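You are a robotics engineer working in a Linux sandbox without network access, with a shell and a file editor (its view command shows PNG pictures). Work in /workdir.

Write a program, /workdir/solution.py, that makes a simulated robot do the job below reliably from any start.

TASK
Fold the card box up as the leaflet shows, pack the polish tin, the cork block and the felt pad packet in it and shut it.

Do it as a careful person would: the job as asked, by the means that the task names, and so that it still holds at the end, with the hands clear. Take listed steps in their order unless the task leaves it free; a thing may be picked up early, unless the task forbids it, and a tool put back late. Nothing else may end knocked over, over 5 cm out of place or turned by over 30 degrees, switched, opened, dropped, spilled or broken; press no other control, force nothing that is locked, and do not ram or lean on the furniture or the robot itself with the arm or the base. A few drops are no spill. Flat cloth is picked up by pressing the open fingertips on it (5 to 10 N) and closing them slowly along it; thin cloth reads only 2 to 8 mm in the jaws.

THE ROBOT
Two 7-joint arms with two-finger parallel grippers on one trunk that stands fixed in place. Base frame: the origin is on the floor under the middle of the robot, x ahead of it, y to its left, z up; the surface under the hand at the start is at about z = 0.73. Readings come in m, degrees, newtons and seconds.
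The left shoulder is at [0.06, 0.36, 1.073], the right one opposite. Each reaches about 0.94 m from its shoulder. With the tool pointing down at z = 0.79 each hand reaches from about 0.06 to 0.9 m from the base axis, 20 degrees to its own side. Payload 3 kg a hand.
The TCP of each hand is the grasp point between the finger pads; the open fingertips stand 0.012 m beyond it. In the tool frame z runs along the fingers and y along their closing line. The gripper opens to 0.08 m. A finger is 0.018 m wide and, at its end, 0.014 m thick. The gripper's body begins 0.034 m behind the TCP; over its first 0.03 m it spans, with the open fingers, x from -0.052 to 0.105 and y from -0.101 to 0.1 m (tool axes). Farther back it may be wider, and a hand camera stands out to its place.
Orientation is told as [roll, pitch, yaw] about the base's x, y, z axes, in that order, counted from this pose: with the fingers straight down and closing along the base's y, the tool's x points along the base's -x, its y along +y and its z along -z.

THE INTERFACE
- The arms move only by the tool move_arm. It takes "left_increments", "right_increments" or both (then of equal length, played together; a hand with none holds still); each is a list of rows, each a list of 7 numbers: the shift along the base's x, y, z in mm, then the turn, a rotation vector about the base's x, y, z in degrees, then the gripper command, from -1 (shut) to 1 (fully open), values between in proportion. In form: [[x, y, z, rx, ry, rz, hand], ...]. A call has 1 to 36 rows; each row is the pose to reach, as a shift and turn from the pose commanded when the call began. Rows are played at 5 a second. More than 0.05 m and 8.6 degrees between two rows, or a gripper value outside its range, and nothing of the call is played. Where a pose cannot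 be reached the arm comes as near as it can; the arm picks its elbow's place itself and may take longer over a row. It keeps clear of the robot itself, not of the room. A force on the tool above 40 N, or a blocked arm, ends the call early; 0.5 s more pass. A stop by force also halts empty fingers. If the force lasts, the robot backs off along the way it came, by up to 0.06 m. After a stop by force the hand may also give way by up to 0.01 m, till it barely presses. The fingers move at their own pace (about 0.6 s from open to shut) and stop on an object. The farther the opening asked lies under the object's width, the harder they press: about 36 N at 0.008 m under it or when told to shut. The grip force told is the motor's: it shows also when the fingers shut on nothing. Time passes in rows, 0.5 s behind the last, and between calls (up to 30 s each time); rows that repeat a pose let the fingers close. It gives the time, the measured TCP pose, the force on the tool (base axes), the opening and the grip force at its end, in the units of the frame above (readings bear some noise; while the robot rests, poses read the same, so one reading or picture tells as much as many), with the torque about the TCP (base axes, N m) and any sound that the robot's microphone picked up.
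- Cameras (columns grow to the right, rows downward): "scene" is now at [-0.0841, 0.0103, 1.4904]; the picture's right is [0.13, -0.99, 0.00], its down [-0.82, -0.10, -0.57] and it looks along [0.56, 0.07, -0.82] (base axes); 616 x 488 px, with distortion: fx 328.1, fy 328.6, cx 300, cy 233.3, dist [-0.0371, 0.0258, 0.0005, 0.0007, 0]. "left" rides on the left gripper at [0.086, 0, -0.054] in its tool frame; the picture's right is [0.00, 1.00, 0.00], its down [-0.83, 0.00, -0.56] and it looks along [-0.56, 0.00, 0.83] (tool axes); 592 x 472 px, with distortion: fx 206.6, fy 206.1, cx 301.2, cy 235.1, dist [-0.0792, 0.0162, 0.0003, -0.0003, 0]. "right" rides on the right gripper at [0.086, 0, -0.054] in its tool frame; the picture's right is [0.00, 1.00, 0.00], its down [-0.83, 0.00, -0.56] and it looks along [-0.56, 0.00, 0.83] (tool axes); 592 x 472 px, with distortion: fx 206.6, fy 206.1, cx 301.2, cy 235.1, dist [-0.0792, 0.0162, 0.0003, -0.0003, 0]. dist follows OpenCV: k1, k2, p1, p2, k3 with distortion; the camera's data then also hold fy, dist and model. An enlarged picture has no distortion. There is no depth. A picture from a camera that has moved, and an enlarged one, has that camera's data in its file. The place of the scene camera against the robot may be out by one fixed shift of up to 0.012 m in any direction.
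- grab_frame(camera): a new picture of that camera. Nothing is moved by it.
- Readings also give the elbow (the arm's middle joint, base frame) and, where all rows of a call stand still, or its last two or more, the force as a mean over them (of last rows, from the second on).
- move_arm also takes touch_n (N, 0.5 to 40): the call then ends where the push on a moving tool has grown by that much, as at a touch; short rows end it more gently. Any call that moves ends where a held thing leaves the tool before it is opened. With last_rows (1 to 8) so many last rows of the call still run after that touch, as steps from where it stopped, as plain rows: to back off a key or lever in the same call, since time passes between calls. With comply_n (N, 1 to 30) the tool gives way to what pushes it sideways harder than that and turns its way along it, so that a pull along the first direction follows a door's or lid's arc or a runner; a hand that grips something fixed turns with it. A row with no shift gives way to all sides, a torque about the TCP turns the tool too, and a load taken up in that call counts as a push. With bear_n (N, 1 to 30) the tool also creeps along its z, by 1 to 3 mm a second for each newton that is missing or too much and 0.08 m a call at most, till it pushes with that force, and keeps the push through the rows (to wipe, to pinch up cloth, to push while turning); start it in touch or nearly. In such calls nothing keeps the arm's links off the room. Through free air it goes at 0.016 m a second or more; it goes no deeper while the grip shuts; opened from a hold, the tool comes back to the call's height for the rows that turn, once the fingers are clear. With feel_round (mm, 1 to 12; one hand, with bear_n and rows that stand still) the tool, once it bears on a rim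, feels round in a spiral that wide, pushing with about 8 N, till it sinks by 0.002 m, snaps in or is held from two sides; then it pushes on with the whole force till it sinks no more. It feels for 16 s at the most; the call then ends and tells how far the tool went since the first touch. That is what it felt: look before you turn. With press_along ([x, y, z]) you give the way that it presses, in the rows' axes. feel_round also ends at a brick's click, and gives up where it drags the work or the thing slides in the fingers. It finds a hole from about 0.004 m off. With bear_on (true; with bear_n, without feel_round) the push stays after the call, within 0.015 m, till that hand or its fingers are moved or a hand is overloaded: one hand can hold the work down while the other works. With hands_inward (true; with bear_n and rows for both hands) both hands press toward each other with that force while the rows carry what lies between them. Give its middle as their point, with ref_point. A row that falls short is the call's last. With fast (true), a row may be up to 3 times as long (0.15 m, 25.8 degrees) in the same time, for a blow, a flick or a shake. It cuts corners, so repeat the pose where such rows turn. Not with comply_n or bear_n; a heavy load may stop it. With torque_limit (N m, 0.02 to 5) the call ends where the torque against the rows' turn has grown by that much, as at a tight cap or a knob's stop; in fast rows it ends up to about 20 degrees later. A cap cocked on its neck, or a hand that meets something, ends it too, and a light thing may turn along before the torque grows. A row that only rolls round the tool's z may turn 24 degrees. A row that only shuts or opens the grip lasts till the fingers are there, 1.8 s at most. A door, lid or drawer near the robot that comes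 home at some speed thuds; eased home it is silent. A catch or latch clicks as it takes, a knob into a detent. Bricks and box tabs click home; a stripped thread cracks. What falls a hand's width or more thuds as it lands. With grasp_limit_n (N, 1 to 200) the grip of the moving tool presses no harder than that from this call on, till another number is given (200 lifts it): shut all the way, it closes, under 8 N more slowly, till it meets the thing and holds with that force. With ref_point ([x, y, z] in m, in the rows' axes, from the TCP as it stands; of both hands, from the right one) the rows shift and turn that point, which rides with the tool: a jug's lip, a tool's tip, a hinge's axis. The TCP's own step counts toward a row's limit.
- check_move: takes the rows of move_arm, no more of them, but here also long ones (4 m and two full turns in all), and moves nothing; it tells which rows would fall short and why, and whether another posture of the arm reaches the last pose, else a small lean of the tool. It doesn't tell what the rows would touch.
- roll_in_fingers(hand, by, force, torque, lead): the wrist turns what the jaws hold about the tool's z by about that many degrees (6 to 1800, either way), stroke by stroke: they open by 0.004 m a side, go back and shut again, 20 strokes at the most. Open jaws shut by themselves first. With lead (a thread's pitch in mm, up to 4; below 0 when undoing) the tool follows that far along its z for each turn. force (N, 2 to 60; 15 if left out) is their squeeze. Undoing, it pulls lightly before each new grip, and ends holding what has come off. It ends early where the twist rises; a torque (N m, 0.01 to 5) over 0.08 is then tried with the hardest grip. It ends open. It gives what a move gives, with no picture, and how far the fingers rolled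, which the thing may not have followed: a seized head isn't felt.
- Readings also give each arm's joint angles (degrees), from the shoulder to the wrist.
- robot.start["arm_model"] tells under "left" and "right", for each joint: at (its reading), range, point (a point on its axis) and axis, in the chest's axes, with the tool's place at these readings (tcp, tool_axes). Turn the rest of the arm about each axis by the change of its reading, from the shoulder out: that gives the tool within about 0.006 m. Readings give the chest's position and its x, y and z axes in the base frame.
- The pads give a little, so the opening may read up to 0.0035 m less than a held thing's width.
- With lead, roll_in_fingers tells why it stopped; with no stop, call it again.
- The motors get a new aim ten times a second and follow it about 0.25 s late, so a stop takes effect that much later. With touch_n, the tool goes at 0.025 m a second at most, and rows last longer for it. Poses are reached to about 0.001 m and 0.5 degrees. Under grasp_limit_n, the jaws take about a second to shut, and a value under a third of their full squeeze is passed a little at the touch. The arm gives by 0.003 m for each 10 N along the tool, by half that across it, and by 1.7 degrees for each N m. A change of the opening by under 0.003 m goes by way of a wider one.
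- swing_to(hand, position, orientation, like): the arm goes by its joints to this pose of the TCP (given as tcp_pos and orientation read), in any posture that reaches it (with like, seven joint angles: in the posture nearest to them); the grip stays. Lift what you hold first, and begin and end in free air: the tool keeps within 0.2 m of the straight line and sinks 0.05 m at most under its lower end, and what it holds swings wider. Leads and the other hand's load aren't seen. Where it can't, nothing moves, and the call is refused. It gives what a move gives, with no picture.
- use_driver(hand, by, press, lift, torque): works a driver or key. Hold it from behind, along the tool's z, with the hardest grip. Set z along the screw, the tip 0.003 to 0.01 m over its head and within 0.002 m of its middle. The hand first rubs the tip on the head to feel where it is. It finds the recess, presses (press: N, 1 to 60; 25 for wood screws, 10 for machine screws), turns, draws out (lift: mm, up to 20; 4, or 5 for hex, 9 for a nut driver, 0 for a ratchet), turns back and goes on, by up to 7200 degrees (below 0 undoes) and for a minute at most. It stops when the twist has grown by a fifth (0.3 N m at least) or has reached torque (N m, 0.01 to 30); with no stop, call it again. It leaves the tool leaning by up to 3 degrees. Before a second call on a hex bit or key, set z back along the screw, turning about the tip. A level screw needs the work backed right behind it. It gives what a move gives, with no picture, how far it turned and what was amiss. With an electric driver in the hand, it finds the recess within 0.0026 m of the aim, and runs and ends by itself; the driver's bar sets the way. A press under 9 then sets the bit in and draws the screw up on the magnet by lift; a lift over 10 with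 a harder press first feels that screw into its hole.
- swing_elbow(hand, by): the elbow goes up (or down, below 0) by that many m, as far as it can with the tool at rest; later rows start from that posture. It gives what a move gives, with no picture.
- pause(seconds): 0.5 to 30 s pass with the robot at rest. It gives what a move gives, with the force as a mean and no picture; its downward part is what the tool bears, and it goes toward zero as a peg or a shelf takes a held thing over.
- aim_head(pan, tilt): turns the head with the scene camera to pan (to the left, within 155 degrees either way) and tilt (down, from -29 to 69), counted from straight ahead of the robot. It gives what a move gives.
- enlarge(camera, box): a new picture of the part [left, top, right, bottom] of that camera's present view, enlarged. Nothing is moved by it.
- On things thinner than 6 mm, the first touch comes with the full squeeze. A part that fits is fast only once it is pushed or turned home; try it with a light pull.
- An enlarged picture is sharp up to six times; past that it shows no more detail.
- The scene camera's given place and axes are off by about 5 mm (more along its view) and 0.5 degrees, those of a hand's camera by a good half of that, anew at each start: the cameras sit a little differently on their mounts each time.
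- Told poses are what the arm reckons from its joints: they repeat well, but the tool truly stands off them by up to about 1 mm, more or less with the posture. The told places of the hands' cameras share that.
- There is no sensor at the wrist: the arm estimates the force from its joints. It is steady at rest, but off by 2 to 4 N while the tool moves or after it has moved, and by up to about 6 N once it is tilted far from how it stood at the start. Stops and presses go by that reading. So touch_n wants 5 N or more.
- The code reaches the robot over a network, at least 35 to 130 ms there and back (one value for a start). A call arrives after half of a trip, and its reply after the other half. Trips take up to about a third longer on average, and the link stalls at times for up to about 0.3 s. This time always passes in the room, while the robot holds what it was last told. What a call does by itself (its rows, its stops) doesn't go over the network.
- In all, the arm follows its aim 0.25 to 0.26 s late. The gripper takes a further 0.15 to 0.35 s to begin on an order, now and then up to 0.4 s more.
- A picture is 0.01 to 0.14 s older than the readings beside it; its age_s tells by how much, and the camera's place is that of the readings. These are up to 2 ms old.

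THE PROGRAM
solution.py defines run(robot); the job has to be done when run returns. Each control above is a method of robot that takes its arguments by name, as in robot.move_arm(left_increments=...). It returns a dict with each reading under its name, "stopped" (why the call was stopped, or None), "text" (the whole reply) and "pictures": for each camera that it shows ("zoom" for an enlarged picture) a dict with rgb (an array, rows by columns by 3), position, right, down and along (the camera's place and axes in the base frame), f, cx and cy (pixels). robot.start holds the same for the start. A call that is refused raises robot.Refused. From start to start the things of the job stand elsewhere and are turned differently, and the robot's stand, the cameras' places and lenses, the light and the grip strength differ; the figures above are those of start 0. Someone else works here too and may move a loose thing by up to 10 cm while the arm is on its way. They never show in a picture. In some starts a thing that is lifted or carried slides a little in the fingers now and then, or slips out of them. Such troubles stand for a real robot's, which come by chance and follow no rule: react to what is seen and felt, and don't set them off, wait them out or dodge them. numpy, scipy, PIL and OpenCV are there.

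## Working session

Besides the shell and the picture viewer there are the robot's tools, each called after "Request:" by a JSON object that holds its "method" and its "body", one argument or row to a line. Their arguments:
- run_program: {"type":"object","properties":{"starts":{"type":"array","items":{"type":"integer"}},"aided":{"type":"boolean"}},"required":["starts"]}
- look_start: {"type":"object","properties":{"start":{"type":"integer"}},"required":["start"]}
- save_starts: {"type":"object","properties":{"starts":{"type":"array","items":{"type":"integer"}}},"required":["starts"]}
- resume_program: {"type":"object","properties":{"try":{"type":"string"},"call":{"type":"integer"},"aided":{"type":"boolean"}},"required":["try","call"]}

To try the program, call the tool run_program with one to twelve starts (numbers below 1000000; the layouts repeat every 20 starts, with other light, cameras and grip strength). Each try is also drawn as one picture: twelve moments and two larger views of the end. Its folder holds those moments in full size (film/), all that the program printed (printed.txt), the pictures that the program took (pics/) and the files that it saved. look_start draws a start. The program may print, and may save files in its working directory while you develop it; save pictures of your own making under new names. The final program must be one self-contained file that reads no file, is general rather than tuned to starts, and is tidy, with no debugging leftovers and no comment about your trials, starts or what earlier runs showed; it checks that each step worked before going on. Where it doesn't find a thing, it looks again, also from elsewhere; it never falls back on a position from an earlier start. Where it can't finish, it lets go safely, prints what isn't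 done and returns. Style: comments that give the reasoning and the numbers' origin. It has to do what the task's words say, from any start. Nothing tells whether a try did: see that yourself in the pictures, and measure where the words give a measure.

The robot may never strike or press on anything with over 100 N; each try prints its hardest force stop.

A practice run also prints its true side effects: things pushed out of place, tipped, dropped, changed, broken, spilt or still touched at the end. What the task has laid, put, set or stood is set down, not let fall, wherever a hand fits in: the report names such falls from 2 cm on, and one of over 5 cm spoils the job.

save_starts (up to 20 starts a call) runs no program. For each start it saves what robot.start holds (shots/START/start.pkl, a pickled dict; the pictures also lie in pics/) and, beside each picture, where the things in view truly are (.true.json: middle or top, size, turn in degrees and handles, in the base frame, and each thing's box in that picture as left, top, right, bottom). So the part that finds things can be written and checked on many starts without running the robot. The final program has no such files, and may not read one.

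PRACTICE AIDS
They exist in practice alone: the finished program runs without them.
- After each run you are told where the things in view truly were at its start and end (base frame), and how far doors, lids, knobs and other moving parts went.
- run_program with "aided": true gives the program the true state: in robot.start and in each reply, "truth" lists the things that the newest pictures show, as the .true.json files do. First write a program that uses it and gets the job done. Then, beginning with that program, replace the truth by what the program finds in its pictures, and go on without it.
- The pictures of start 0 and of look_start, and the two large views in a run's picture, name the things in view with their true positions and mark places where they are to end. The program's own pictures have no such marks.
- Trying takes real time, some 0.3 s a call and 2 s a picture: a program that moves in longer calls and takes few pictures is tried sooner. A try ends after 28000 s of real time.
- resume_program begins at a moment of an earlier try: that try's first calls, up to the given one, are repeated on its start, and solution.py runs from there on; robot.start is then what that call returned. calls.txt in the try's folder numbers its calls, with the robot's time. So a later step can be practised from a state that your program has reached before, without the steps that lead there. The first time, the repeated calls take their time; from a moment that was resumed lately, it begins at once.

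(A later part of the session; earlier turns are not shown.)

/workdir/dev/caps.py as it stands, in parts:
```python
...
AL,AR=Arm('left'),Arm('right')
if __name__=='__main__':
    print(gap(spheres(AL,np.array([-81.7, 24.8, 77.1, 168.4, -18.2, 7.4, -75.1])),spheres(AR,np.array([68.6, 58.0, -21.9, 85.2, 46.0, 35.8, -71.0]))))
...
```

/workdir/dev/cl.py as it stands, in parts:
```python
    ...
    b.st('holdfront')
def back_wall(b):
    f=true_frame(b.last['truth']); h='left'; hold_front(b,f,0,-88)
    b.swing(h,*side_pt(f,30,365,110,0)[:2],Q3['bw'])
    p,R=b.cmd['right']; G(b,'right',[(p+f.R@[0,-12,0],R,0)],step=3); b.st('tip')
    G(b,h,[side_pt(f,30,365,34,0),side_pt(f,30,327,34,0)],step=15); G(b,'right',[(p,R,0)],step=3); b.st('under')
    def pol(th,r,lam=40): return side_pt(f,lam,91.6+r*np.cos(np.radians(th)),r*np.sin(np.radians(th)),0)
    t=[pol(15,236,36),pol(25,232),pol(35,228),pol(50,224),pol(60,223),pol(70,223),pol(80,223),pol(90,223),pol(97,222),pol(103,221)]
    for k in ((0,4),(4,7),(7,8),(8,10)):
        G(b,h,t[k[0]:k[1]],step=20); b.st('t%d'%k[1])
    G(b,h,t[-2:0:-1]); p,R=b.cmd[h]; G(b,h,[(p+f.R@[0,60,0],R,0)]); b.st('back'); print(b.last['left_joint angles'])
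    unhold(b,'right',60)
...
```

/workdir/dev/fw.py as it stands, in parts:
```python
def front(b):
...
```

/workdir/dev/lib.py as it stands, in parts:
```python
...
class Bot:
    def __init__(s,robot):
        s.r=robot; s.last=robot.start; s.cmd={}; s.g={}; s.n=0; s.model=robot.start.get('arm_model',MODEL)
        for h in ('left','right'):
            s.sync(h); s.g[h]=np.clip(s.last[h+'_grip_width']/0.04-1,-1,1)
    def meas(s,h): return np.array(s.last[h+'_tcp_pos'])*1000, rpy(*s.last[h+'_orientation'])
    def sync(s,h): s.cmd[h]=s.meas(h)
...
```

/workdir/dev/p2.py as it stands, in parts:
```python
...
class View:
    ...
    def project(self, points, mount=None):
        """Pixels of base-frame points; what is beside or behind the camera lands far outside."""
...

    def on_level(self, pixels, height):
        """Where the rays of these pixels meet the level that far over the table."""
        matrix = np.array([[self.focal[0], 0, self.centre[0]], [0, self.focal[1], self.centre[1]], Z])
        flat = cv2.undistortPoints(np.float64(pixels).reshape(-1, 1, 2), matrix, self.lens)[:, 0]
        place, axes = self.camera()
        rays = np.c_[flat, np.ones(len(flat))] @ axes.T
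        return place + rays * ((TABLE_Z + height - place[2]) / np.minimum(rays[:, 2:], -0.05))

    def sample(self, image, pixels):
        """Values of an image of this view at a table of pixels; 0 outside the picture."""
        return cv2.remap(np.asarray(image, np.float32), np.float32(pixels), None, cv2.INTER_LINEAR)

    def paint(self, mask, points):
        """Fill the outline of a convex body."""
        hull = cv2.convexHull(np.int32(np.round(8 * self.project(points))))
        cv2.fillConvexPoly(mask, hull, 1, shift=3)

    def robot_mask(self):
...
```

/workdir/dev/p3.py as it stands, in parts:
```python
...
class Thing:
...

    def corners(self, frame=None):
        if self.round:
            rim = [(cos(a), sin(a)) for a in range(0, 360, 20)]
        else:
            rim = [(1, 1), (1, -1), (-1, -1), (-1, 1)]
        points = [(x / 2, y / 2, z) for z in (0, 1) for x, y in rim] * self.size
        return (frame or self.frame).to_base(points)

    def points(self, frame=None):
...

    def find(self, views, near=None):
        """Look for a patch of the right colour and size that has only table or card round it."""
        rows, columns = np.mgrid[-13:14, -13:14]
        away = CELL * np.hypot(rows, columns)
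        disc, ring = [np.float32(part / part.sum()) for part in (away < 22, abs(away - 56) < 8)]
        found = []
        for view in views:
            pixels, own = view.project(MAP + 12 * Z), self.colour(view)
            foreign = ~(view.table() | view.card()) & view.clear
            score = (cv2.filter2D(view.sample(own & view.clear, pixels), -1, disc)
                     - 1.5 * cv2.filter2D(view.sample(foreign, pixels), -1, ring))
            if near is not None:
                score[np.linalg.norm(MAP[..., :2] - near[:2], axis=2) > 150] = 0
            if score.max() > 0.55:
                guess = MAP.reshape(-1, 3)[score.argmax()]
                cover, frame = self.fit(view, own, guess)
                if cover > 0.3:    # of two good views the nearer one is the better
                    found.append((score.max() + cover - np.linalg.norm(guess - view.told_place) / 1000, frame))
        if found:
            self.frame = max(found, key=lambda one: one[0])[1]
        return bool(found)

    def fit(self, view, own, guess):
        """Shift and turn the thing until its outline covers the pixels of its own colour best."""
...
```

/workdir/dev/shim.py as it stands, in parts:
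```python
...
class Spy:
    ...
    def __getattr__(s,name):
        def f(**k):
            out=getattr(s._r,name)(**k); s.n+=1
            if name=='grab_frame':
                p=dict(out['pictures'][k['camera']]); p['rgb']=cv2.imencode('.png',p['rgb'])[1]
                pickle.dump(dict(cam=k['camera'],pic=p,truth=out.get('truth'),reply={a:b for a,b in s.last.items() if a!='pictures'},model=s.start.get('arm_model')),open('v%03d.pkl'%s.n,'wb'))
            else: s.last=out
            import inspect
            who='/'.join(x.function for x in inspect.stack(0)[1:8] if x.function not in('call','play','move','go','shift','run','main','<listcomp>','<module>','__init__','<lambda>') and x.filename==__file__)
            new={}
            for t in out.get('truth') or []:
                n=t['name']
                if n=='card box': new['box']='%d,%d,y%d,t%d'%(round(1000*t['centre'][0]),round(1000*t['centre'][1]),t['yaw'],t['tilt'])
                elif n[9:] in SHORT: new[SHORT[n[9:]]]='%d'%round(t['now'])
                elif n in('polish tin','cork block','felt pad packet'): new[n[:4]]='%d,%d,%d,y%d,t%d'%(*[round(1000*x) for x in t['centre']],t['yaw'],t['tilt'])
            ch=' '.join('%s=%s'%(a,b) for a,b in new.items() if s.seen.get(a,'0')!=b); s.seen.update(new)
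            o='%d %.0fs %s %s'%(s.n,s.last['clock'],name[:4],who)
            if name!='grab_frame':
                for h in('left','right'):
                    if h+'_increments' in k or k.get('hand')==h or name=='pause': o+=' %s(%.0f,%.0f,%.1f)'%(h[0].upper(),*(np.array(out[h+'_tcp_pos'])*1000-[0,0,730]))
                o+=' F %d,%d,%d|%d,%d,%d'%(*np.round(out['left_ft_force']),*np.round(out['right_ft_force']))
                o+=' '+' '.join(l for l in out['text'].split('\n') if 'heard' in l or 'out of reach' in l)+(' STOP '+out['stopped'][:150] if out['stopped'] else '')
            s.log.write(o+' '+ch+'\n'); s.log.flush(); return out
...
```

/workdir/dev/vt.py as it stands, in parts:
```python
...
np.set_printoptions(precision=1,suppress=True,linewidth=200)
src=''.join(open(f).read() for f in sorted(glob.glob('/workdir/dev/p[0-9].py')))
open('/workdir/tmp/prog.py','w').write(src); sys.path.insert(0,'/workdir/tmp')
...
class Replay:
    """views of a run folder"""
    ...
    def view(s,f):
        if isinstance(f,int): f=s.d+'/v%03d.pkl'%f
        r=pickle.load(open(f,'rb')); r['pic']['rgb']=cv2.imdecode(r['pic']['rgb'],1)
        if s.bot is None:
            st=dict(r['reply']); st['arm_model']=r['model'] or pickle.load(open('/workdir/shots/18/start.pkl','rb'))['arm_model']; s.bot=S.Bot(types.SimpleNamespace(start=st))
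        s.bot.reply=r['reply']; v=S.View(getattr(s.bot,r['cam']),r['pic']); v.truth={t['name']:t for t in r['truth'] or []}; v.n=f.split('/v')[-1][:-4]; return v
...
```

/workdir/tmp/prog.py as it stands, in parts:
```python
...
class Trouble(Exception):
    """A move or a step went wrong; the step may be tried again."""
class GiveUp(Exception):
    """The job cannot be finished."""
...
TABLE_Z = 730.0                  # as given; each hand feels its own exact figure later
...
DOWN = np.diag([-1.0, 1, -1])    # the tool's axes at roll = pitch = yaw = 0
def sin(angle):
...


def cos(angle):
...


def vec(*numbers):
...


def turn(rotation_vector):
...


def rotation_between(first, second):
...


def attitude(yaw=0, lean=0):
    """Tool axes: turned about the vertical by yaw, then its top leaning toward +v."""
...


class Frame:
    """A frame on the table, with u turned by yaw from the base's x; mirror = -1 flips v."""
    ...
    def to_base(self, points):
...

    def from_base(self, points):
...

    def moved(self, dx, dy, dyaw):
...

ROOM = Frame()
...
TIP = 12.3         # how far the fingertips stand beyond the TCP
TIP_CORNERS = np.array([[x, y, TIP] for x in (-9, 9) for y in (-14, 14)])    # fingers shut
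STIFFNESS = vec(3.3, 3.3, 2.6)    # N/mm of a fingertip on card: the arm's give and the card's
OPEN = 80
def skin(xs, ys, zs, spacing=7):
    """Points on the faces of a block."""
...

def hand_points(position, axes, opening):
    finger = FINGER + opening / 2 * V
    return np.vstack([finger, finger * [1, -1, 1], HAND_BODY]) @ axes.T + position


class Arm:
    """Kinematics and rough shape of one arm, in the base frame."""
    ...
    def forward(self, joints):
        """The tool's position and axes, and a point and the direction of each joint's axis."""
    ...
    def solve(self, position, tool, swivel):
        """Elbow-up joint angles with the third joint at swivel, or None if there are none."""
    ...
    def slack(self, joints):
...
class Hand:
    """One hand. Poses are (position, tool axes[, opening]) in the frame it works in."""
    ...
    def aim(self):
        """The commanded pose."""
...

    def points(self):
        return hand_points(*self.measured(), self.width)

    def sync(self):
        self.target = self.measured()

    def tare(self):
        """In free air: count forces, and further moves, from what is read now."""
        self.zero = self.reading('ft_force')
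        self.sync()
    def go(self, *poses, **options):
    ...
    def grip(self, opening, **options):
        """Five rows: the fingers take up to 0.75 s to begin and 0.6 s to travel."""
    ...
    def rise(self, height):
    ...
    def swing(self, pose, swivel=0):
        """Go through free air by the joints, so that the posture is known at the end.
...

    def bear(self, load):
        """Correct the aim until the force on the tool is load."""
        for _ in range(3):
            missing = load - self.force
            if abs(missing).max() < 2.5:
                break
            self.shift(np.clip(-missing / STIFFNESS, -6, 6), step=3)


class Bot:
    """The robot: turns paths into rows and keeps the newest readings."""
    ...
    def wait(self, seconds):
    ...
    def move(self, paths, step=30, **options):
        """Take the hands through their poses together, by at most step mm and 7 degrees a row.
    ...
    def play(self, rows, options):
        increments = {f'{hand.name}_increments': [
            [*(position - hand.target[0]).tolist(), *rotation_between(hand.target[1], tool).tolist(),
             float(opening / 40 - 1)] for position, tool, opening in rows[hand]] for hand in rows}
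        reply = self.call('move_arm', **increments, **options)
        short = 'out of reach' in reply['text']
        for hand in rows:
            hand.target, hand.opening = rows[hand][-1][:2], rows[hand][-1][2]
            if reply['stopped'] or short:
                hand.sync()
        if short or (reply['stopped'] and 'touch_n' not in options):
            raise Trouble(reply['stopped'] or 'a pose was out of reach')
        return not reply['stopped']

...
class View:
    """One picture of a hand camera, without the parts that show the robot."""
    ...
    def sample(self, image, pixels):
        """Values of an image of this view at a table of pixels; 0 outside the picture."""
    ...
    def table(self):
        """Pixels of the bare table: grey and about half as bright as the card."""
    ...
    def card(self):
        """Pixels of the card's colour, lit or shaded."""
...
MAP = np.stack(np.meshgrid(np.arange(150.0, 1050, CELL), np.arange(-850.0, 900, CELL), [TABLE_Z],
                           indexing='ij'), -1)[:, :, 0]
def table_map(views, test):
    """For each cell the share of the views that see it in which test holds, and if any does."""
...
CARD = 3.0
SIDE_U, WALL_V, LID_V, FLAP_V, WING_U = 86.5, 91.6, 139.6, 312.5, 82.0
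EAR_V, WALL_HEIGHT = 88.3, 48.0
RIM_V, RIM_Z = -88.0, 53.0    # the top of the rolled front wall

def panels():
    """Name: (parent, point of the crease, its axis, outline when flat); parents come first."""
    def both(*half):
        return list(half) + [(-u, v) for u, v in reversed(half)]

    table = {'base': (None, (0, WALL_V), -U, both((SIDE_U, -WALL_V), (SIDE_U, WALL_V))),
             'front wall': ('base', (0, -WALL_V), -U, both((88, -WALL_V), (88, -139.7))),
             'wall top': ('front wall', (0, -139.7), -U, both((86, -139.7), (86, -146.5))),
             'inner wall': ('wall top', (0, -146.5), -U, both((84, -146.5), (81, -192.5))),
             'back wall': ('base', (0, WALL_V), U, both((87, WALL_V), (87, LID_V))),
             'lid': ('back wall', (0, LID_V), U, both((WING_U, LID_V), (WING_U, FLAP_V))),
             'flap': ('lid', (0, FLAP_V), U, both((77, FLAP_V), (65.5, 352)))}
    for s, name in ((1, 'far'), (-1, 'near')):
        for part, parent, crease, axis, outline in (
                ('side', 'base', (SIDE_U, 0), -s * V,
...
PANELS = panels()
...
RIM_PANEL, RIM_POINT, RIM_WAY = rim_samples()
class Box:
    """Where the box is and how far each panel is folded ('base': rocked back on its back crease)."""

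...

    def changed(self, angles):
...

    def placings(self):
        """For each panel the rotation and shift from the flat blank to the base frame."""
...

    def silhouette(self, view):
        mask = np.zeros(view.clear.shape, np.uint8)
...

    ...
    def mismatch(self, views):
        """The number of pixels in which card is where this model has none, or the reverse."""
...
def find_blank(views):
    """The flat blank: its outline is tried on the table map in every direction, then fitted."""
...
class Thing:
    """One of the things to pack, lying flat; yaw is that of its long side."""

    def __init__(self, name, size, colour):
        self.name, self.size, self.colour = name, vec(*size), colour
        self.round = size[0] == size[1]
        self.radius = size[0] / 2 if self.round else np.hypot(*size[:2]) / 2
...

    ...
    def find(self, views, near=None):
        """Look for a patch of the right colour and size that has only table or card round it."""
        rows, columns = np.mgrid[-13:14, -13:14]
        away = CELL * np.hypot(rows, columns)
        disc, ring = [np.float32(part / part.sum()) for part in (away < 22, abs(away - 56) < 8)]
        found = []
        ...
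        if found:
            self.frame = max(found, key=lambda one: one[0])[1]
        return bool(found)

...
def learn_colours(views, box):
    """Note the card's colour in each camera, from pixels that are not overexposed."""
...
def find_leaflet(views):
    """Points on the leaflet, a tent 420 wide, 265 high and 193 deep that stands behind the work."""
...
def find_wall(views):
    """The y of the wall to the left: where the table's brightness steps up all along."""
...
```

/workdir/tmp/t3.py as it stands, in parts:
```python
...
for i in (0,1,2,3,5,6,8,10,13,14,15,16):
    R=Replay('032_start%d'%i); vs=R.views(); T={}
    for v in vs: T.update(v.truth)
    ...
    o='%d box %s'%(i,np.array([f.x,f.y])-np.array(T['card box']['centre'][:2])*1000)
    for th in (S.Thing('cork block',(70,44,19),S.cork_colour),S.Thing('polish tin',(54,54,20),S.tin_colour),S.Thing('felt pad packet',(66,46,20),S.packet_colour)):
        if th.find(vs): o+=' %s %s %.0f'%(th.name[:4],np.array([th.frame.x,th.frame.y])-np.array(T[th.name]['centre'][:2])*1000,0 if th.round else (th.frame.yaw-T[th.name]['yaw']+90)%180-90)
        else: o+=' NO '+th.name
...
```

```bash
cd /workdir; python3 - <<'E'
s=open('dev/p3.py').read()
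a=s.index("            foreign = ~(view.table()"); b=s.index("        if found:")
s=s[:a]+'''            foreign = ~(view.table() | view.card()) | own
            inside, outside, seen = [cv2.filter2D(view.sample(image & view.clear, pixels), -1, kernel)
                                     for image, kernel in ((own, disc), (foreign, ring), (True, ring))]
            score = (inside - 1.5 * outside / (seen + 1e-3)) * (seen > 0.5) * within
            for _ in range(3):
                if score.max() < 0.55:
                    break
                guess = MAP.reshape(-1, 3)[score.argmax()]
                cover, frame = self.fit(view, own, guess)
                if cover > 0.3:    # of two good views the nearer one is the better
                    far = np.linalg.norm(guess - view.told_place)
                    found.append((score.max() + cover - far / 1000, frame))
                score[np.linalg.norm(MAP - guess, axis=2) < 60] = 0
'''+s[b:]
s=s.replace('''        found = []
        for view in views:
            pixels, own''','''        # Near a known place, or anywhere within the arms' reach.
        middle, radius = (vec(350, 0), 730) if near is None else (near[:2], 150)
        within, found = np.linalg.norm(MAP[..., :2] - middle, axis=2) < radius, []
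        for view in views:
            pixels, own''')
open('dev/p3.py','w').write(s)
E
python3 tmp/t3.py
```

```text
0 box [ 0.4 -1.5] cork [-7.  -2.8] -2 poli [ 1.8 -5.8] 0 felt [ 4.2 -2.8] 1
1 box [ 0.9 -4.9] cork [ 1.8 -4. ] 6 poli [135.2  59.5] 0 felt [3.2 2.2] 2
2 box [-1.5  2.3] cork [1.  0.8] 10 poli [148.2 -26.5] 0 felt [-1.5  4.5] 0
3 box [ 3.3 -0.4] cork [ 7.8 -2.2] 1 poli [138.  232.5] 0 felt [4.  4.2] -4
5 box [-4.9 -6.8] cork [ 1. -4.] -1 poli [ 0.8 -5.8] 0 felt [-5.8  0. ] -0
6 box [-1.3 -2.6] cork [ 2.  -0.8] 1 poli [ 0.5 -3. ] 0 felt [-3.  -1.2] 0
8 box [ 2.  -0.7] cork [ 1.  -2.5] 0 poli [ 1.5 -3.2] 0 felt [ 8.  -1.5] 2
10 box [-2.2 -1.5] cork [-2.8 -0.5] 1 poli [ 2.2 -9.5] 0 felt [1.  1.5] 4
13 box [-0.7 -1. ] cork [ 3.8 -2. ] 0 poli [ 1.5 -2.2] 0 felt [-1.8  0. ] -2
14 box [-0.6 -2.8] cork [4.5 0.5] -8 poli [ 4.2 -1.5] 0 felt [-3.5 -4. ] 0
15 box [1.6 1.3] cork [ 2.5 -0.8] -1 poli [ 3.  -2.5] 0 felt [4.5 2. ] 0
16 box [-1.7 -1. ] cork [-0.2 -4.8] -1 poli [-0.5 -4. ] 0 felt [-1.5  2. ] 0
```

```bash
cd /workdir; python3 - <<'E'
s=open('dev/p3.py').read()
s=s.replace('''        if self.round:
            rim = [(cos(a), sin(a)) for a in range(0, 360, 20)]
        else:
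            rim = [(1, 1), (1, -1), (-1, -1), (-1, 1)]
        points = [(x / 2, y / 2, z) for z in (0, 1) for x, y in rim] * self.size
        return (frame or self.frame).to_base(points)
''','''        """Of what shows its colour; the side of the tin mirrors the dark table."""
        if self.round:
            points = [(cos(a) / 2, sin(a) / 2, z) for a in range(0, 360, 20) for z in (0.8, 1)]
        else:
            points = [(x, y, z) for x in (-0.5, 0.5) for y in (-0.5, 0.5) for z in (0, 1)]
        return frame.to_base(points * self.size)
''').replace("def corners(self, frame=None)","def corners(self, frame)")
s=s.replace("def find(self, views, near=None):","def find(self, views, leaflet, near=None):")
s=s.replace('''            pixels, own = view.project(MAP + 12 * Z), self.colour(view)
''','''            printed = np.zeros(view.clear.shape, np.uint8)
            view.paint(printed, leaflet[view.in_front(leaflet)])
            pixels, own = view.project(MAP + 15 * Z), self.colour(view) & (printed == 0)
''')
open('dev/p3.py','w').write(s)
s=open('dev/p2.py').read()
a=s.index("    def on_level"); b=s.index("    def sample")
s=s[:a]+'''    def in_front(self, points):
        way = points - self.told_place
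        return way @ self.told_axes[:, 2] > 0.35 * np.linalg.norm(way, axis=-1)

'''+s[b:]
s=s.replace('''        hull = cv2.convexHull(np.int32(np.round(8 * self.project(points))))
        cv2.fillConvexPoly(mask, hull, 1, shift=3)
''','''        if len(points):
            hull = cv2.convexHull(np.int32(np.round(8 * self.project(points))))
            cv2.fillConvexPoly(mask, hull, 1, shift=3)
''')
open('dev/p2.py','w').write(s)
E
sed -i 's/th.find(vs)/th.find(vs,S.find_leaflet(vs))/' tmp/t3.py; python3 tmp/t3.py
```

```text
0 box [ 0.4 -1.5] cork [-7. -3.] -1 poli [ 1. -5.] 0 felt [ 4.2 -2.8] 1
1 box [ 0.9 -4.9] cork [ 2. -6.] 6 poli [ 0.2 -6.2] 0 felt [3.2 2.5] 0
2 box [-1.5  2.3] cork [0.8 0.8] 8 poli [-1.5  2. ] 0 felt [-1.2  3.8] 1
3 box [ 3.3 -0.4] cork [ 6.5 -2.5] 14 poli [ 8.8 -6.2] 0 felt [4.  4.2] -4
5 box [-4.9 -6.8] cork [ 1. -4.] -1 poli [ 0.  -5.8] 0 felt [-6.5  0.2] -0
6 box [-1.3 -2.6] cork [ 2.  -0.8] 1 poli [ 0.  -2.2] 0 felt [-3.  -1.2] 0
8 box [ 2.  -0.7] cork [ 2.2 -2. ] 0 poli [ 2.  -2.5] 0 felt [ 8.  -1.5] 2
10 box [-2.2 -1.5] cork [-2.8 -0.5] 1 poli [-3.5 -3. ] 0 felt [1.  1.5] 4
13 box [-0.7 -1. ] cork [ 3.2 -2.2] 0 poli [ 0.8 -3. ] 0 felt [-1.8  0. ] -2
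14 box [-0.6 -2.8] cork [4.5 0.5] -8 poli [2.8 0. ] 0 felt [-3.5 -4. ] 0
15 box [1.6 1.3] cork [ 2.8 -0.5] 2 poli [ 1.5 -2. ] 0 felt [2.5 2.8] -6
16 box [-1.7 -1. ] cork [-0.2 -4.8] -1 poli [-0.8 -3.5] 0 felt [-1.5  1.5] 0
```

```bash
cd /workdir; python3 - <<'E'
s=open('dev/p3.py').read()
s=s.replace("def find(self, views, leaflet, near=None):","def find(self, views, known, near=None):")
s=s.replace('''        """Look for a patch of the right colour and size that has only table or card round it."""''','''        """Look for a patch of the right colour and size that has only table or card round it.

        known are the points of other bodies, which are left out of the pictures.
        """''')
s=s.replace('''            printed = np.zeros(view.clear.shape, np.uint8)
            view.paint(printed, leaflet[view.in_front(leaflet)])
            pixels, own = view.project(MAP + 15 * Z), self.colour(view) & (printed == 0)
            foreign = ~(view.table() | view.card()) | own
''','''            taken = np.zeros(view.clear.shape, np.uint8)
            for points in known:
                view.paint(taken, points[view.in_front(points)])
            pixels, own = view.project(MAP + 15 * Z), self.colour(view) & (taken == 0)
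            foreign = (~(view.table() | view.card()) | own) & (taken == 0)
''')
s=s.replace('''            self.frame = max(found, key=lambda one: one[0])[1]
''','''            best = max(found, key=lambda one: one[0])[1]
            self.frame = Frame(best.x, best.y, 0 if self.round else (best.yaw + 90) % 180 - 90)
''')
s=s.replace('''    def __init__(self, name, size, colour):
        self.name, self.size, self.colour = name, vec(*size), colour
''','''    def __init__(self, name, size, colour, spot):
        self.name, self.size, self.colour = name, vec(*size), colour
        self.spot = vec(*spot)    # its u, v in the box
''')
open('dev/p3.py','w').write(s)
s=open('dev/p2.py').read()
s=s.replace("'back wall': ('base', (0, WALL_V)","'back wall': (None, (0, WALL_V)")
s=s.replace('''    """Where the box is and how far each panel is folded ('base': rocked back on its back crease)."""''','''    """Where the box is and how far each panel is folded.

    The base and the back wall both count from the table: either may rise about their crease.
    """''')
s=s.replace('''    def silhouette(self''','''    def points(self):
        """Points all over the panels."""
        clouds = []
        for (_, _, _, outline), rotation, shift in zip(PANELS.values(), *self.placings()):
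            low, high = outline.min(0), outline.max(0)
            clouds.append(skin((low[0], high[0]), (low[1], high[1]), (0, CARD)) @ rotation.T + shift)
        return np.vstack(clouds)

    def silhouette(self''')
open('dev/p2.py','w').write(s)
E
cat > dev/p4.py <<'E'


# ---------------------------------------------------------------------------- the workplace

HIGH = 220         # TCP height for swings: they may sink 50, and the open lid stands 140 high
GRASP_Z = 7        # fingertips over a thing's bottom: in the box the palm then clears the rim by 5


class Workplace:
    """What is where, how to look at it, and how to get the blank and the things into place."""

    def __init__(self, robot):
        self.bot = Bot(robot)
        # The spots leave about 9 mm to each neighbour and to the wings and flap that come down.
        self.things = [Thing('cork block', (70, 44, 19), cork_colour, (-30, -27)),
                       Thing('felt pad packet', (66, 46, 20), packet_colour, (-30, 39)),
                       Thing('polish tin', (54, 54, 20), tin_colour, (40, 5))]
        self.box = self.leaflet = self.wall = self.bare = None
        self.front = self.back = None    # the hands at the front wall's and at the lid's end

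    def set_box(self, box):
        self.box = box
        self.front, self.back = self.bot.hands[::-1] if box.frame.mirror > 0 else self.bot.hands
        for hand in self.bot.hands:
            hand.frame = box.frame

    # ------------------------------------------------------------------------ looking

    def overviews(self):
        """Pictures from high over the table, from ever more places."""
        views = []
        for hand in self.bot.hands:
            hand.frame = ROOM
            hand.rise(HIGH)
        for places in ([(400, 230, 380), (570, 260, 360)], [(330, 380, 300), (620, 380, 330)],
                       [(300, 170, 330), (520, 170, 330)]):
            for x, y, z in places:
                for hand in self.bot.hands:
                    hand.swing((vec(x, y * hand.arm.side, z), DOWN))
                views += [View(hand) for hand in self.bot.hands]
            yield views

    def known(self, but):
        return [self.leaflet] + [thing.points() for thing in self.things if thing.frame and thing is not but]

    def survey(self):
        for views in self.overviews():
            box = find_blank(views)
            if box is None:
                continue
            learn_colours(views, box)
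            self.leaflet, self.wall = find_leaflet(views), find_wall(views)
            if self.leaflet is not None and all([thing.find(views, [self.leaflet]) for thing in self.things]):
                share, seen = table_map(views, lambda view: view.table() | view.card())
                # The floor is as grey as the table: trust only what is behind the nearest thing.
                nearest = min([thing.frame.x for thing in self.things] + [box.frame.x - 60])
                self.bare = (cv2.erode(np.uint8((share > 0.7) & seen), np.ones((15, 15))) > 0) \
                    & (MAP[..., 0] >= nearest)
                return self.set_box(box)
        raise GiveUp('the blank, the leaflet or one of the things was not found')

    def search(self, thing):
        if not any(thing.find(views, self.known(thing)) for views in self.overviews()):
            raise GiveUp(f'the {thing.name} was not found again')

    def lookout(self, hand, v=None):
        """Hold a hand over its end of the box, its camera outward and looking in."""
        hand.frame = self.box.frame
        end = -1 if hand is self.front else 1
        v = {-1: -130, 1: 240}[end] if v is None else v
        if hand.aim[0][2] < 120:
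            hand.rise(130)
        hand.swing((vec(0, v, HIGH - 20), attitude(-90 * end)))

    def look(self, hands, expected=None):
        """Measure the box from where these hands are, and the panels whose angle is expected."""
        views, expected = [View(hand) for hand in hands], expected or {}
        box = self.box.changed(expected).fitted(views, reaches=(20, 10))
        for name, angle in expected.items():
            # Where the outline does not tell angles apart, the expected one is kept.
            tries = [box.changed({name: float(other)}) for other in [angle, *range(0, 126, 7)]]
            box = min(tries, key=lambda one: one.mismatch(views) + abs(one.angles[name] - angle))
        raised = [name for name in ('far side', 'near side', 'far wing', 'near wing', 'back wall', 'lid')
                  if box.angles[name] > 10]
        box = box.fitted(views, list(dict.fromkeys([*expected, *raised])), reaches=(10, 5, 2.5))
        if box.support < 40:
            raise Trouble('the box is not as expected in the pictures')
        self.set_box(box)
        return box.angles

    def calibrate(self):
        """Find the cameras' true places: an error of theirs turns with the hand, the blank does not."""
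        views = []
        for yaw, z in ((90, 200), (25, 150), (-40, 190)):
            self.bot.move({self.front: [(vec(0, -110, z), attitude(yaw), 0)],
                           self.back: [(vec(0, 230, z), attitude(-yaw), 0)]})
            views += [View(hand) for hand in self.bot.hands]
        box = self.box.fitted(views).fitted(views, reaches=(8, 4, 2.5, 2), calibrate=True)
        if box.support < 400:
            raise Trouble('the blank does not fit its pictures')
        self.set_box(box)

    # ------------------------------------------------------------------------ room to move

    def retreat(self):
        """After any trouble: let go and lift both hands straight up."""
        for hand in self.bot.hands:
            hand.sync()
            try:
                if hand.width > 3:
                    hand.grip(min(OPEN, hand.width + 14))
                hand.shift(12 * Z, step=6)
                hand.sync()
                hand.rise(150)
            except Trouble as trouble:
                print(f'The {hand.name} hand is not free: {trouble}')

    def rest(self, hand):
        hand.frame, place = ROOM, vec(380, 330 * hand.arm.side, 320)
        if np.linalg.norm(hand.position - place) > 10:
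            hand.rise(HIGH)
            hand.swing((place, DOWN))

    def obstacles(self, but):
        wall = skin((200, 1000), (self.wall, self.wall), (TABLE_Z, TABLE_Z + 700), 12)
        return cKDTree(np.vstack([*self.known(but), self.box.points(), wall]))

    @staticmethod
    def gap(obstacles, points, limit=25):
        return min(limit, obstacles.query(points, distance_upper_bound=limit)[0].min())

    def posture(self, hand, position, tool, obstacles):
        """The swivel nearest to none with which the arm reaches a pose clear of the room."""
        for swivel in (0, 20, -20, 40, -40):
            joints = hand.arm.solve(position, tool, swivel)
            if joints is not None and hand.arm.slack(joints) > 8:
                balls = hand.arm.balls(joints)
                if (obstacles.query(balls[:, :3])[0] - balls[:, 3]).min() > 15:
                    return swivel
        return None

    def plan_grasp(self, thing, frame, obstacles, crosswise=False):
        """Hand, its yaw against the thing, swivel and opening, or None if there is no room.

        Only a grasp across the short side fits into the box; crosswise allows the other too.
        """
        yaws = range(-150, 181, 30) if thing.round else (0, 180, 90, -90)[:4 if crosswise else 2]
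        for hand in sorted(self.bot.hands, key=lambda one: -one.arm.side * frame.y):
            for yaw in sorted(yaws, key=lambda one: abs((one + frame.yaw + 180) % 360 - 180)):
                width = thing.size[1] if yaw % 180 == 0 else thing.size[0]
                position, tool = frame.to_base((GRASP_Z + TIP) * Z), attitude(frame.yaw + yaw)
                for opening in (OPEN, width + 16, width + 8):
                    # 2 up: the flat blank may lie under the fingertips.
                    if opening <= OPEN and self.gap(obstacles, hand_points(position + 2 * Z, tool, opening)) > 5:
                        swivel = self.posture(hand, position, tool, obstacles)
                        if swivel is not None and hand.arm.solve(position + 160 * Z, tool, swivel) is not None:
                            return hand, yaw, swivel, opening
                        break
        return None

    # ------------------------------------------------------------------------ picking and placing

    def take(self, thing, crosswise=False):
        """Grasp a thing where it is now. Returns the hand, which then works in the thing's frame."""
        for _ in range(4):
            planned = thing.frame
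            plan = self.plan_grasp(thing, planned, self.obstacles(thing), crosswise)
            if plan is None:
                raise Trouble(f'there is no room to grasp the {thing.name}')
            hand, yaw, swivel, opening = plan
            self.rest(self.bot.other(hand))
            hand.frame, tool = planned, attitude(yaw)
            hand.rise(HIGH - 40)
            hand.swing(((HIGH - 40) * Z, tool), swivel)
            hand.go((100 * Z, tool, OPEN))
            if not thing.find([View(hand)], self.known(thing), planned.origin):
                self.search(thing)
                continue
            turned = (thing.frame.yaw - planned.yaw + 90) % 180 - 90
            if np.linalg.norm(thing.frame.origin - planned.origin) > 15 or abs(turned) > 20:
                continue
            hand.frame = thing.frame = Frame(thing.frame.x, thing.frame.y, planned.yaw + turned)
            hand.go(*[(42 * Z, tool, opening)] * 3)
            hand.tare()
            floor = CARD if self.in_tray(thing) else 0
            if hand.go(((floor + GRASP_Z + TIP) * Z, tool), step=5, touch_n=10):
                hand.grip(0)
                # The pads give, so the width may read 3.5 less.
                if -6 < hand.width - thing.size[1 if yaw % 180 == 0 else 0] < 4:
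                    return hand
                hand.grip(opening)
            hand.rise(100)
        raise Trouble(f'the {thing.name} was not grasped')

    def in_tray(self, thing):
        return self.box.angles['front wall'] > 60 and abs(self.box.frame.from_base(thing.frame.origin)).max() < 85

    def low_path(self, thing, grasp, stops, obstacles):
        """Frames and heights along which a held thing passes all else as low as it can, or None.

        Low, because a thing may slip out of the fingers.
        """
        places = [vec(stop.x, stop.y) for stop in stops]
        places = np.vstack([places[0], *[
            np.linspace(one, other, int(np.linalg.norm(other - one) / 25) + 2)[1:]
            for one, other in zip(places, places[1:])]])
        yaws = np.interp(range(len(places)), [0, 0.6 * len(places)], [stops[0].yaw, stops[-1].yaw])
        frames = [Frame(*place, yaw) for place, yaw in zip(places, yaws)]
        load = np.vstack([hand_points(*grasp, thing.size[1])[::2], thing.points(ROOM)[::2] - ROOM.origin])
        heights = [next((z for z in range(15, 180, 10) if self.gap(obstacles, frame.to_base(load + z * Z)) > 9),
                        np.inf) for frame in frames]
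        heights = [max(heights[max(0, index - 1):index + 2]) for index in range(len(heights))]
        return None if max(heights) == np.inf else list(zip(frames, heights))

    def put(self, hand, thing, routes, floor):
        """Carry the held thing along the lowest of the routes and set it down at the end."""
        start, (position, tool), width = hand.frame, hand.aim, hand.width
        yaw = np.degrees(np.arctan2(-tool[0, 1], tool[1, 1]))
        grasp, obstacles = ((GRASP_Z + TIP) * Z, tool), self.obstacles(thing)
        # The hand ends with the route's yaw, whichever way it holds the thing.
        last = routes[0][-1]
        end = Frame(last.x, last.y, start.yaw + (last.yaw - yaw - start.yaw + 180) % 360 - 180)
        paths = [self.low_path(thing, grasp, [start, *route[:-1], end], obstacles) for route in routes]
        if not any(paths):
            raise Trouble(f'there is no way to carry the {thing.name}')
        path = min(filter(None, paths), key=lambda one: max(z for _, z in one))
        hand.frame = ROOM
        hand.go(*[(frame.origin - ROOM.origin + grasp[0] + z * Z, frame.axes @ tool) for frame, z in path], step=30)
        hand.frame = end
        if abs(hand.width - width) > 8:
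            raise Trouble(f'the {thing.name} has slipped')
        # It may have slid down in the fingers, so the floor is felt for from well above.
        hand.go((grasp[0] + min(floor + 24, path[-1][1]) * Z, tool))
        hand.tare()
        hand.go((grasp[0] + (floor - 3) * Z, tool), step=4, touch_n=6)
        hand.grip(min(OPEN, hand.width + 11))
        hand.sync()
        thing.frame = Frame(end.x, end.y, 0 if thing.round else (end.yaw + 90) % 180 - 90)
        hand.rise(130)
        if not thing.find([View(hand)], self.known(thing), end.origin):
            raise Trouble(f'the {thing.name} is not where it was put')

    def move_thing(self, thing, done, plan_routes, floor, crosswise=False):
        for _ in range(5):
            if done():
                return
            try:
                hand = self.take(thing, crosswise)
                self.put(hand, thing, plan_routes(hand), floor)
            except Trouble as trouble:
                print(f'Moving the {thing.name}: {trouble}')
                self.retreat()
                self.search(thing)
        if not done():
            raise GiveUp(f'the {thing.name} could not be moved')

    # ------------------------------------------------------------------------ making room

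    def working_place(self):
        """Square to the robot, midway between the arms, and with room for a palm behind the box."""
        mirror, leaflet = self.box.frame.mirror, cKDTree(self.leaflet)
        palms = np.array([(260, v, 35) for v in range(-190, 360, 10)])
        for x in range(530, 380, -5):
            frame = Frame(x, -110 * mirror, 0, mirror)
            if all(self.gap(leaflet, frame.to_base(palms - back * U)) > 10 for back in range(0, 200, 15)):
                return frame
        raise GiveUp('there is no room to fold the box')

    def drag_path(self, goal):
        """Frames that take the blank to goal; it first backs off the leaflet if it has to."""
        start, leaflet = self.box.frame, cKDTree(self.leaflet[self.leaflet[:, 2] < TABLE_Z + 10])
        outline = start.from_base(self.box.place(RIM_PANEL, RIM_POINT))
        least = min(12, self.gap(leaflet, start.to_base(outline)) - 2)
        first, last = vec(start.x, start.y, start.yaw), vec(goal.x, goal.y, goal.yaw)
        for back in (0, 25, 50, 75, 100):
            middle = first - back * U
            count = int(max(abs(last - middle) / [8, 8, 2])) + 2
            path = [Frame(*pose, start.mirror) for pose in
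                    [*np.linspace(first, middle, back // 8 + 1)[1:], *np.linspace(middle, last, count)[1:]]]
            if min(self.gap(leaflet, frame.to_base(outline)) for frame in path) >= least:
                break
        return path

    def in_the_way(self, goal):
        """A test of places: would a thing of that radius meet the moving blank or a low hand?"""
        outline = self.box.frame.from_base(self.box.points())[::5]
        swept = cKDTree(np.vstack([frame.to_base(outline) for frame in self.drag_path(goal)[::2]])[:, :2])

        def test(places, radius):
            u, v, _ = goal.from_base(places).T
            # Fingers work up to 35 outside the blank; leaning cameras come down behind the lid.
            low = ((abs(u) < 170 + radius) & (-245 - radius < v) & (v < 425 + radius)
                   | (abs(u) < 50 + radius) & (0 < v) & (v < 485 + radius))
            return low | (swept.query(places[..., :2])[0] < radius + 8)
        return test

    def park(self, thing, goal):
        """Move a thing to the nearest free place, unless it is out of the way and can be grasped."""
        in_the_way = self.in_the_way(goal)

        def done():
            return (not in_the_way(thing.frame.origin, thing.radius)
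                    and self.plan_grasp(thing, thing.frame, self.obstacles(thing)))

        def routes(hand):
            places, obstacles = MAP[::2, ::2][self.bare[::2, ::2]], self.obstacles(thing)
            places = places[~in_the_way(places, thing.radius + 10) & (places[:, 0] < 790)]
            for other in self.things:
                if other is not thing:
                    places = places[np.linalg.norm(places - other.frame.origin, axis=1) > 115]
            for place in sorted(places, key=lambda one: np.linalg.norm(one - thing.frame.origin)):
                position = place + (GRASP_Z + TIP + 2) * Z
                if (self.gap(obstacles, hand_points(position + 25 * Z, DOWN, OPEN)) > 20
                        and self.gap(obstacles, thing.points(Frame(*place[:2]))) > 20
                        and self.posture(hand, position, DOWN, obstacles) == 0):
                    return [[Frame(*place[:2])]]
            raise Trouble('there is no free place')

        self.move_thing(thing, done, routes, 0, crosswise=True)

    def refind_blank(self):
        """From over the two points by which it is dragged."""
        for hand, v in ((self.front, -60), (self.back, 170)):
            self.lookout(hand, v)
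        box = find_blank([View(hand) for hand in self.bot.hands])
        if box is None:
            box = next(filter(None, map(find_blank, self.overviews())), None)
        if box is None:
            raise GiveUp('the blank was not found again')
        self.set_box(box)

    def drag(self, goal):
        """Press on the blank with both hands and slide it; it follows by about 85 %."""
        start = self.box.frame
        spots = {self.front: (vec(0, -45, 0), attitude(90, -10)), self.back: (vec(0, 135, 0), attitude(-90, 10))}

        def poses(frames, z):
            return {hand: [(start.from_base(frame.to_base(on_tips(tool, spot + z * Z))),
                            start.axes.T @ frame.axes @ tool, 0) for frame in frames]
                    for hand, (spot, tool) in spots.items()}

        self.bot.move(poses([start], 60))
        self.bot.move(poses([start], 14))
        for hand in spots:
            hand.feel_level(CARD, 20)
        path = self.drag_path(goal)
        self.bot.move(poses([start, *path], -0.5), step=10)    # 3.5 mm into the card: 9 N
        self.bot.move(poses(path[-1:], 40), step=15)

    def make_room(self):
        goal = self.working_place()
        for _ in range(8):
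            try:
                for thing in self.things:
                    self.park(thing, goal)
                before = self.box.frame
                self.refind_blank()
                frame = self.box.frame
                if np.hypot(frame.x - goal.x, frame.y - goal.y) < 9 and abs(frame.yaw) < 2:
                    return self.calibrate()
                if np.linalg.norm(frame.origin - before.origin) < 15:    # else plan anew
                    self.drag(goal)
                    self.set_box(Box(goal))
                    self.refind_blank()
            except Trouble as trouble:
                print(f'Placing the blank: {trouble}')
                self.retreat()
        raise GiveUp('the blank could not be brought into place')
E
python3 - <<'E'
s=open('/workdir/dev/p1.py').read()
s=s.replace('''def hand_points(''','''def on_tips(tool, point, toward=None):
    """The TCP position that puts the shut fingers' lowest edge at point.

    Of that edge, the middle counts, or the foremost part in the direction toward.
    """
    corners = TIP_CORNERS @ tool.T
    lowest = corners[corners[:, 2] < corners[:, 2].min() + 1.5]
    spot = vec(*lowest.mean(0)[:2], corners[:, 2].min())
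    if toward is not None:
        spot += toward * ((lowest @ toward).max() - spot @ toward)
    return point - spot


def hand_points(''')
s=s.replace('''    def bear(self, load):''','''    def feel_level(self, level, depth):
        """Touch down on a surface that should be at level, and note this hand's error of height."""
        self.tare()
        if not self.shift(-depth * Z, step=2, touch_n=6):
            sole = (TIP_CORNERS @ self.aim[1].T)[:, 2].min()
            self.table_error += self.position[2] + sole - level + 0.06 * self.force[2]

    def bear(self, load):''')
open('/workdir/dev/p1.py','w').write(s)
E
cat > dev/p5.py <<'E'


# ---------------------------------------------------------------------------- folding

# A crease that is held for 4 s keeps about 58 % of its angle, so it is folded well past its aim.
SET_TIME = 4
ENDS = {'far': 1, 'near': -1}    # the sign of u


def hold(hand, tool, point, load):
    """Press the shut fingers on point, so that the force on them is load."""
    hand.go((on_tips(tool, point + 40 * Z), tool, 0), (on_tips(tool, point + 6 * Z), tool))
    hand.tare()
    hand.go((on_tips(tool, point - load[2] / STIFFNESS[2] * Z), tool), step=3)
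    hand.bear(load)
    if hand.force[2] < load[2] / 2:
        raise Trouble('there is nothing under the holding hand')


def let_go(hand, height=130):
    hand.shift(15 * Z, step=8)
    hand.rise(height)


def finger_side(lean, v, z, up=0, u=0):
    """The hand at the lid's end, leaning outward; its fingers' inner side, up from the tip, at v, z."""
    tool = attitude(-90, lean)
    return vec(u, v, z) - tool @ vec(-9, 0, TIP - up), tool, 0


def on_lid(wall, lid, reach, out=0.0):
    """v, z of the lid, reach from its crease and out from its middle, at these two crease angles."""
    total = wall + lid
    return (vec(WALL_V + WALL_HEIGHT * cos(wall), CARD / 2 + WALL_HEIGHT * sin(wall))
            + reach * vec(cos(total), sin(total)) + out * vec(sin(total), -cos(total)))


class Flap:
    """A panel that lies on the table and is folded by one shut hand while the other holds.

    x counts outward from the crease at origin; inward is the way that the hand pushes.
    """

    def __init__(self, hand, tool, origin, inward, length):
        self.hand, self.tool, self.origin, self.inward, self.length = hand, tool, origin, inward, length

    def at(self, x, z):
        return on_tips(self.tool, self.origin - self.inward * x + z * Z, self.inward), self.tool, 0

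    def edge(self, angle, press, under):
        """The finger against the panel's free edge, press mm into it and under mm below it."""
        return self.at(self.length * cos(angle) + CARD / 2 * sin(angle) - press, self.length * sin(angle) - under)

    def face(self, angle, radius, press):
        out = CARD / 2 - press
        return self.at(radius * cos(angle) + out * sin(angle), CARD / 2 + radius * sin(angle) - out * cos(angle))

    def lift(self, push=10, second=None):
        """Raise the edge by friction until the panel stays up far enough for a finger to get under.

        The edge slips off the finger's end near 20 degrees, so this takes two strokes.
        """
        hand, length, low = self.hand, self.length, 0.5
        hand.go(self.at(length + 8, 50), self.at(length + 8, 4))
        hand.feel_level(0, 8)
        hand.go(self.at(length + 8, low + 1), self.at(length + 4, low), step=3)
        hand.tare()
        x = length - 5
        for _ in range(5):
            hand.go(self.at(x, low), step=3)
            force = -hand.force @ self.inward
            if force > push - 1.5:
                break
            x -= min(4, (push - force) / 2)
        else:
            raise Trouble('the edge was not felt')
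        felt = (self.at(0, 0)[0] - hand.position) @ self.inward + 0.2 * force    # it gives 0.2 mm/N
        self.origin, press = self.origin - self.inward * (felt - length), felt - x
        hand.go(*[self.edge(angle, press + more, 0) for angle, more in
                  ((8, 1), (16, 2), (23, 3), *[(30, 3)] * 8)], step=15)
        hand.go(self.at(length + 8, 0.45 * length), self.at(length + 8, 6), self.at(length + 8, low))
        stroke = second(press) if second else [
            self.edge(angle, share * press, under) for angle, share, under in
            ((10, 1, 2), (18, 1, 4), (26, 1, 5), (34, 0.9, 6), (43, 0.7, 6), (52, 0.6, 6))]
        hand.go(*[self.at(length - x, low) for x in (-2, 3, press, press)], *stroke, step=12)

    def push_over(self, radius, peak, load=0):
        """From under the raised edge, push the panel round to peak, and there press with load."""
        hand = self.hand
        hand.go(self.at(self.length + 8, 22), self.at(self.length + 8, 4), self.at(self.length + 3, 3),
                *[self.edge(angle, 3, 9 + max(0, angle - 40) / 20) for angle in (18, *range(30, 81, 10))],
                *[self.face(angle, radius, 2) for angle in (*range(90, peak, 10), peak)], step=10)
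        for _ in range(4):
            if hand.force[2] > load - 2 or not load:
                break
            hand.shift(1.5 * self.inward - min(8, (load - hand.force[2]) / 1.2) * Z, step=3)
        hand.bot.wait(SET_TIME)
        hand.go(*[self.face(angle, radius, -3) for angle in (140, 120, 100, 80)],
                self.at(25, radius), self.at(25, 90), step=15)


class Job(Workplace):
    """The leaflet's steps. Swivels are those that keep the two forearms farthest apart."""

    def step(self, what, act, check):
        """Act and check, up to three times; act is told how often it was tried before."""
        for tried in range(3):
            for part in (lambda: act(tried), check):
                try:
                    if part():
                        return
                except Trouble as trouble:
                    print(f'{what}: {trouble}')
                    self.retreat()
        raise GiveUp(f'{what} did not work')

    def inspect(self, expected, back=None):
        """Look at the box with both cameras."""
        self.lookout(self.front)
        self.lookout(self.back, back)
        return self.look(self.bot.hands, expected)

    def hold_base(self, u, v, load):
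        tool = attitude(0, 16)
        self.back.swing((on_tips(tool, vec(u, v, 130)), tool))
        hold(self.back, tool, vec(u, v, CARD), load)

    def hold_rim(self, lean):
        tool = attitude(90, -lean)
        self.front.swing((on_tips(tool, vec(0, -110, 140)), tool), 15)
        hold(self.front, tool, vec(0, RIM_V, RIM_Z), 20 * Z)

    # ------------------------------------------------------------------------ 2: sides

    def side(self, end):
        name, sign = f'{end} side', ENDS[end]

        def act(tried):
            flap = Flap(self.front, attitude(90, -22), vec(sign * SIDE_U, -16, 0), -sign * U, 48.5)
            self.front.swing((flap.at(56, 130)[0] - 90 * V, flap.tool))
            # A little preload against the push, or the arm's give lets the blank slide.
            self.hold_base(-sign * 15, 72, vec(-sign * 4, 0, 27))
            if self.box.angles[name] < 15:
                self.front.go(flap.at(56, 90))
                flap.lift()
                self.front.go(flap.at(56, 40))
            # Over the base the hand must keep away from the holder. At 25 N the ears lie on the card.
            flap.origin = flap.origin - 46 * V
            flap.push_over(38, 155, load=25)
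            self.front.shift(vec(0, -50, 40))
            let_go(self.back)

        self.step(f'Folding the {name}', act, lambda: self.inspect({name: 93})[name] > 84)

    # ------------------------------------------------------------------------ 3, 6: ears

    def ear(self, hand, tool, sign, way, peak):
        """Swing an ear in with a fingertip's corner; way is the sign of v at its end of the side."""
        corners = TIP_CORNERS @ tool.T

        def at(angle, z=25, off=0):
            along = vec(-sign * sin(angle), way * cos(angle), 0)
            push = vec(-sign * cos(angle), -way * sin(angle), 0)
            ahead = corners @ push
            corner = np.average(corners, 0, np.exp((ahead - ahead.max()) / 1.5))
            corner += push * (ahead.max() - corner @ push)
            corner[2] = corners[:, 2].min()
            return vec(sign * SIDE_U, way * EAR_V, z) + 40 * along - (CARD / 2 + off) * push - corner, tool, 0

        # Pressing the sides down has bent the ears outward by up to 45 degrees.
        hand.go(at(-65, 80), at(-65), *[at(angle) for angle in (*range(-50, peak, 10), peak)])
        self.bot.wait(SET_TIME)
        hand.go(*[at(angle, off=2) for angle in (*range(peak, 55, -20), 55)], at(55, 80))

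    def ears(self, which):
        names, way = [f'{end} {which} ear' for end in ENDS], -1 if which == 'front' else 1
        hand, tool = self.front if way < 0 else self.back, attitude(-90 * way, 18 * way)

        def act(tried):
            hand.swing((vec(0, 170 * way, 150), tool), 0 if way < 0 else -20)
            if way < 0:
                self.hold_base(0, 75, 20 * Z)
            else:
                self.hold_rim(12)
            for name, sign in zip(names, ENDS.values()):
                if self.box.angles[name] < 65:
                    self.ear(hand, tool, sign, way, 150)
            hand.shift(vec(0, 40 * way, 50))
            let_go(self.bot.other(hand))

        def check():
            angles = self.inspect(dict.fromkeys(names, 84))
            return min(angles[name] for name in names) >= 65

        self.step(f'Folding the {which} ears', act, check)

    # ------------------------------------------------------------------------ 4, 5: front wall

    def raise_front(self, tried):
        """The wall, its top and the inner wall rise as one strip, 101 long."""
        hand, flap = self.front, Flap(self.front, attitude(), vec(0, -WALL_V, 0), V, 101)

        def strip(angle, radius, lean, u=-28):
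            tool = attitude(0, -lean)
            corners = TIP_CORNERS @ tool.T
            point = flap.origin + vec(u, -radius * cos(angle), radius * sin(angle))
            return point - corners[corners[:, 1] > 0].mean(0), tool, 0

        hand.swing(flap.at(120, 130))
        self.hold_base(45, 60, vec(0, 3, 27))
        flap.lift(9, lambda press: [
            flap.edge(8, press + 1, 3), strip(16, 90, 7, 0), strip(26, 87, 14, 0), strip(38, 83, 22, -10),
            strip(50, 80, 30, -20), strip(65, 78, 30), strip(80, 78, 30), strip(92, 78, 30)])
        self.bot.wait(3)
        hand.go(strip(70, 80, 30), strip(45, 85, 30), strip(30, 115, 30), step=20)
        hand.shift(vec(0, -20, 70))
        let_go(self.back)

    def roll_front(self, tried):
        """One open finger rolls the strip over the ears; then the jaws pinch its tabs to their slots."""
        hand, wide = self.front, 42

        def pad(inside, z, lean, opening=wide):
            """The end of the inner finger's pad, inside mm behind the front crease."""
            tool = attitude(0, -lean)
            return vec(-28, inside - WALL_V, z) - tool @ vec(0, opening / 2, TIP), tool, opening

        hand.swing(pad(-125, 130, 30))
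        self.hold_base(45, 60, vec(0, 3, 27))
        hand.go(*[pad(-125, 55, 30)] * 3, pad(-105, 55, 30))
        hand.go(pad(-60, 60, 30), pad(-35, 72, 30), pad(-12, 78, 30), step=12)
        hand.go(pad(5, 78, 30), pad(20, 74, 30), pad(31, 66, 30), pad(35, 56, 30), pad(38, 44, 20),
                pad(40, 34, 10), step=6)
        # The outer finger now backs the wall, and the palm needs the holder's room.
        let_go(self.back, 100)
        self.back.shift(vec(0, 120, 50))
        hand.go(pad(40.5, 27, 0), pad(40.5, 6, 0), step=6)
        # Leaning inward brings the squeeze to the inner wall's foot, where the tabs are.
        hand.go(*[pad(30, 5, -8, 30)] * 4, *[pad(20, 4.5, -18, 26)] * 4)
        hand.go(*[(*pad(12, 4.5, -18, 18)[:2], 0)] * 15)
        hand.go(*[(*pad(8.3, 6, 0, 9.8)[:2], 0)] * 3)
        self.pinched = hand.width
        hand.grip(24)
        hand.rise(80)
        hand.grip(0)
        hold(hand, attitude(), vec(0, RIM_V, RIM_Z), 23 * Z)    # the tabs click home
        self.bot.wait(2)
        let_go(hand)

    def front_wall(self):
        locked = {'front wall': 90, 'wall top': 90, 'inner wall': 90}

        def is_locked():
            # Two layers with an ear between them are 9.8 thick; a tab off its slot makes it 18.
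            angles = self.inspect(locked)
            return self.pinched < 13 and angles['front wall'] > 80 and angles['wall top'] > 60

        self.pinched = OPEN
        self.step('Raising the front wall', self.raise_front,
                  lambda: self.inspect({'front wall': 40})['front wall'] > 20)
        self.step('Rolling in the inner wall', self.roll_front, is_locked)
        self.set_box(self.box.changed(locked))

    # ------------------------------------------------------------------------ 7: back wall

    def raise_back(self, tried):
        """Pulling the rim tips the tray and lifts the lid's end, so that a finger gets under it."""
        hand = self.back
        self.hold_rim(0)
        hand.swing(finger_side(30, 365, 120), -25)
        flat = self.box.angles['back wall'] < 8
        if flat:
            self.front.shift(-12 * V, step=3)
        hand.go(finger_side(30, 365, 34), finger_side(30, 327, 34), step=15)
        if flat:
            self.front.shift(12 * V, step=3)
        # The lid gives a little too, so the wall is upright when the finger is at 103 degrees.
        arc = [finger_side(36 if angle < 20 else 40, WALL_V + radius * cos(angle), radius * sin(angle))
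               for angle, radius in ((15, 236), (25, 232), (35, 228), (50, 224), (60, 223), (70, 223),
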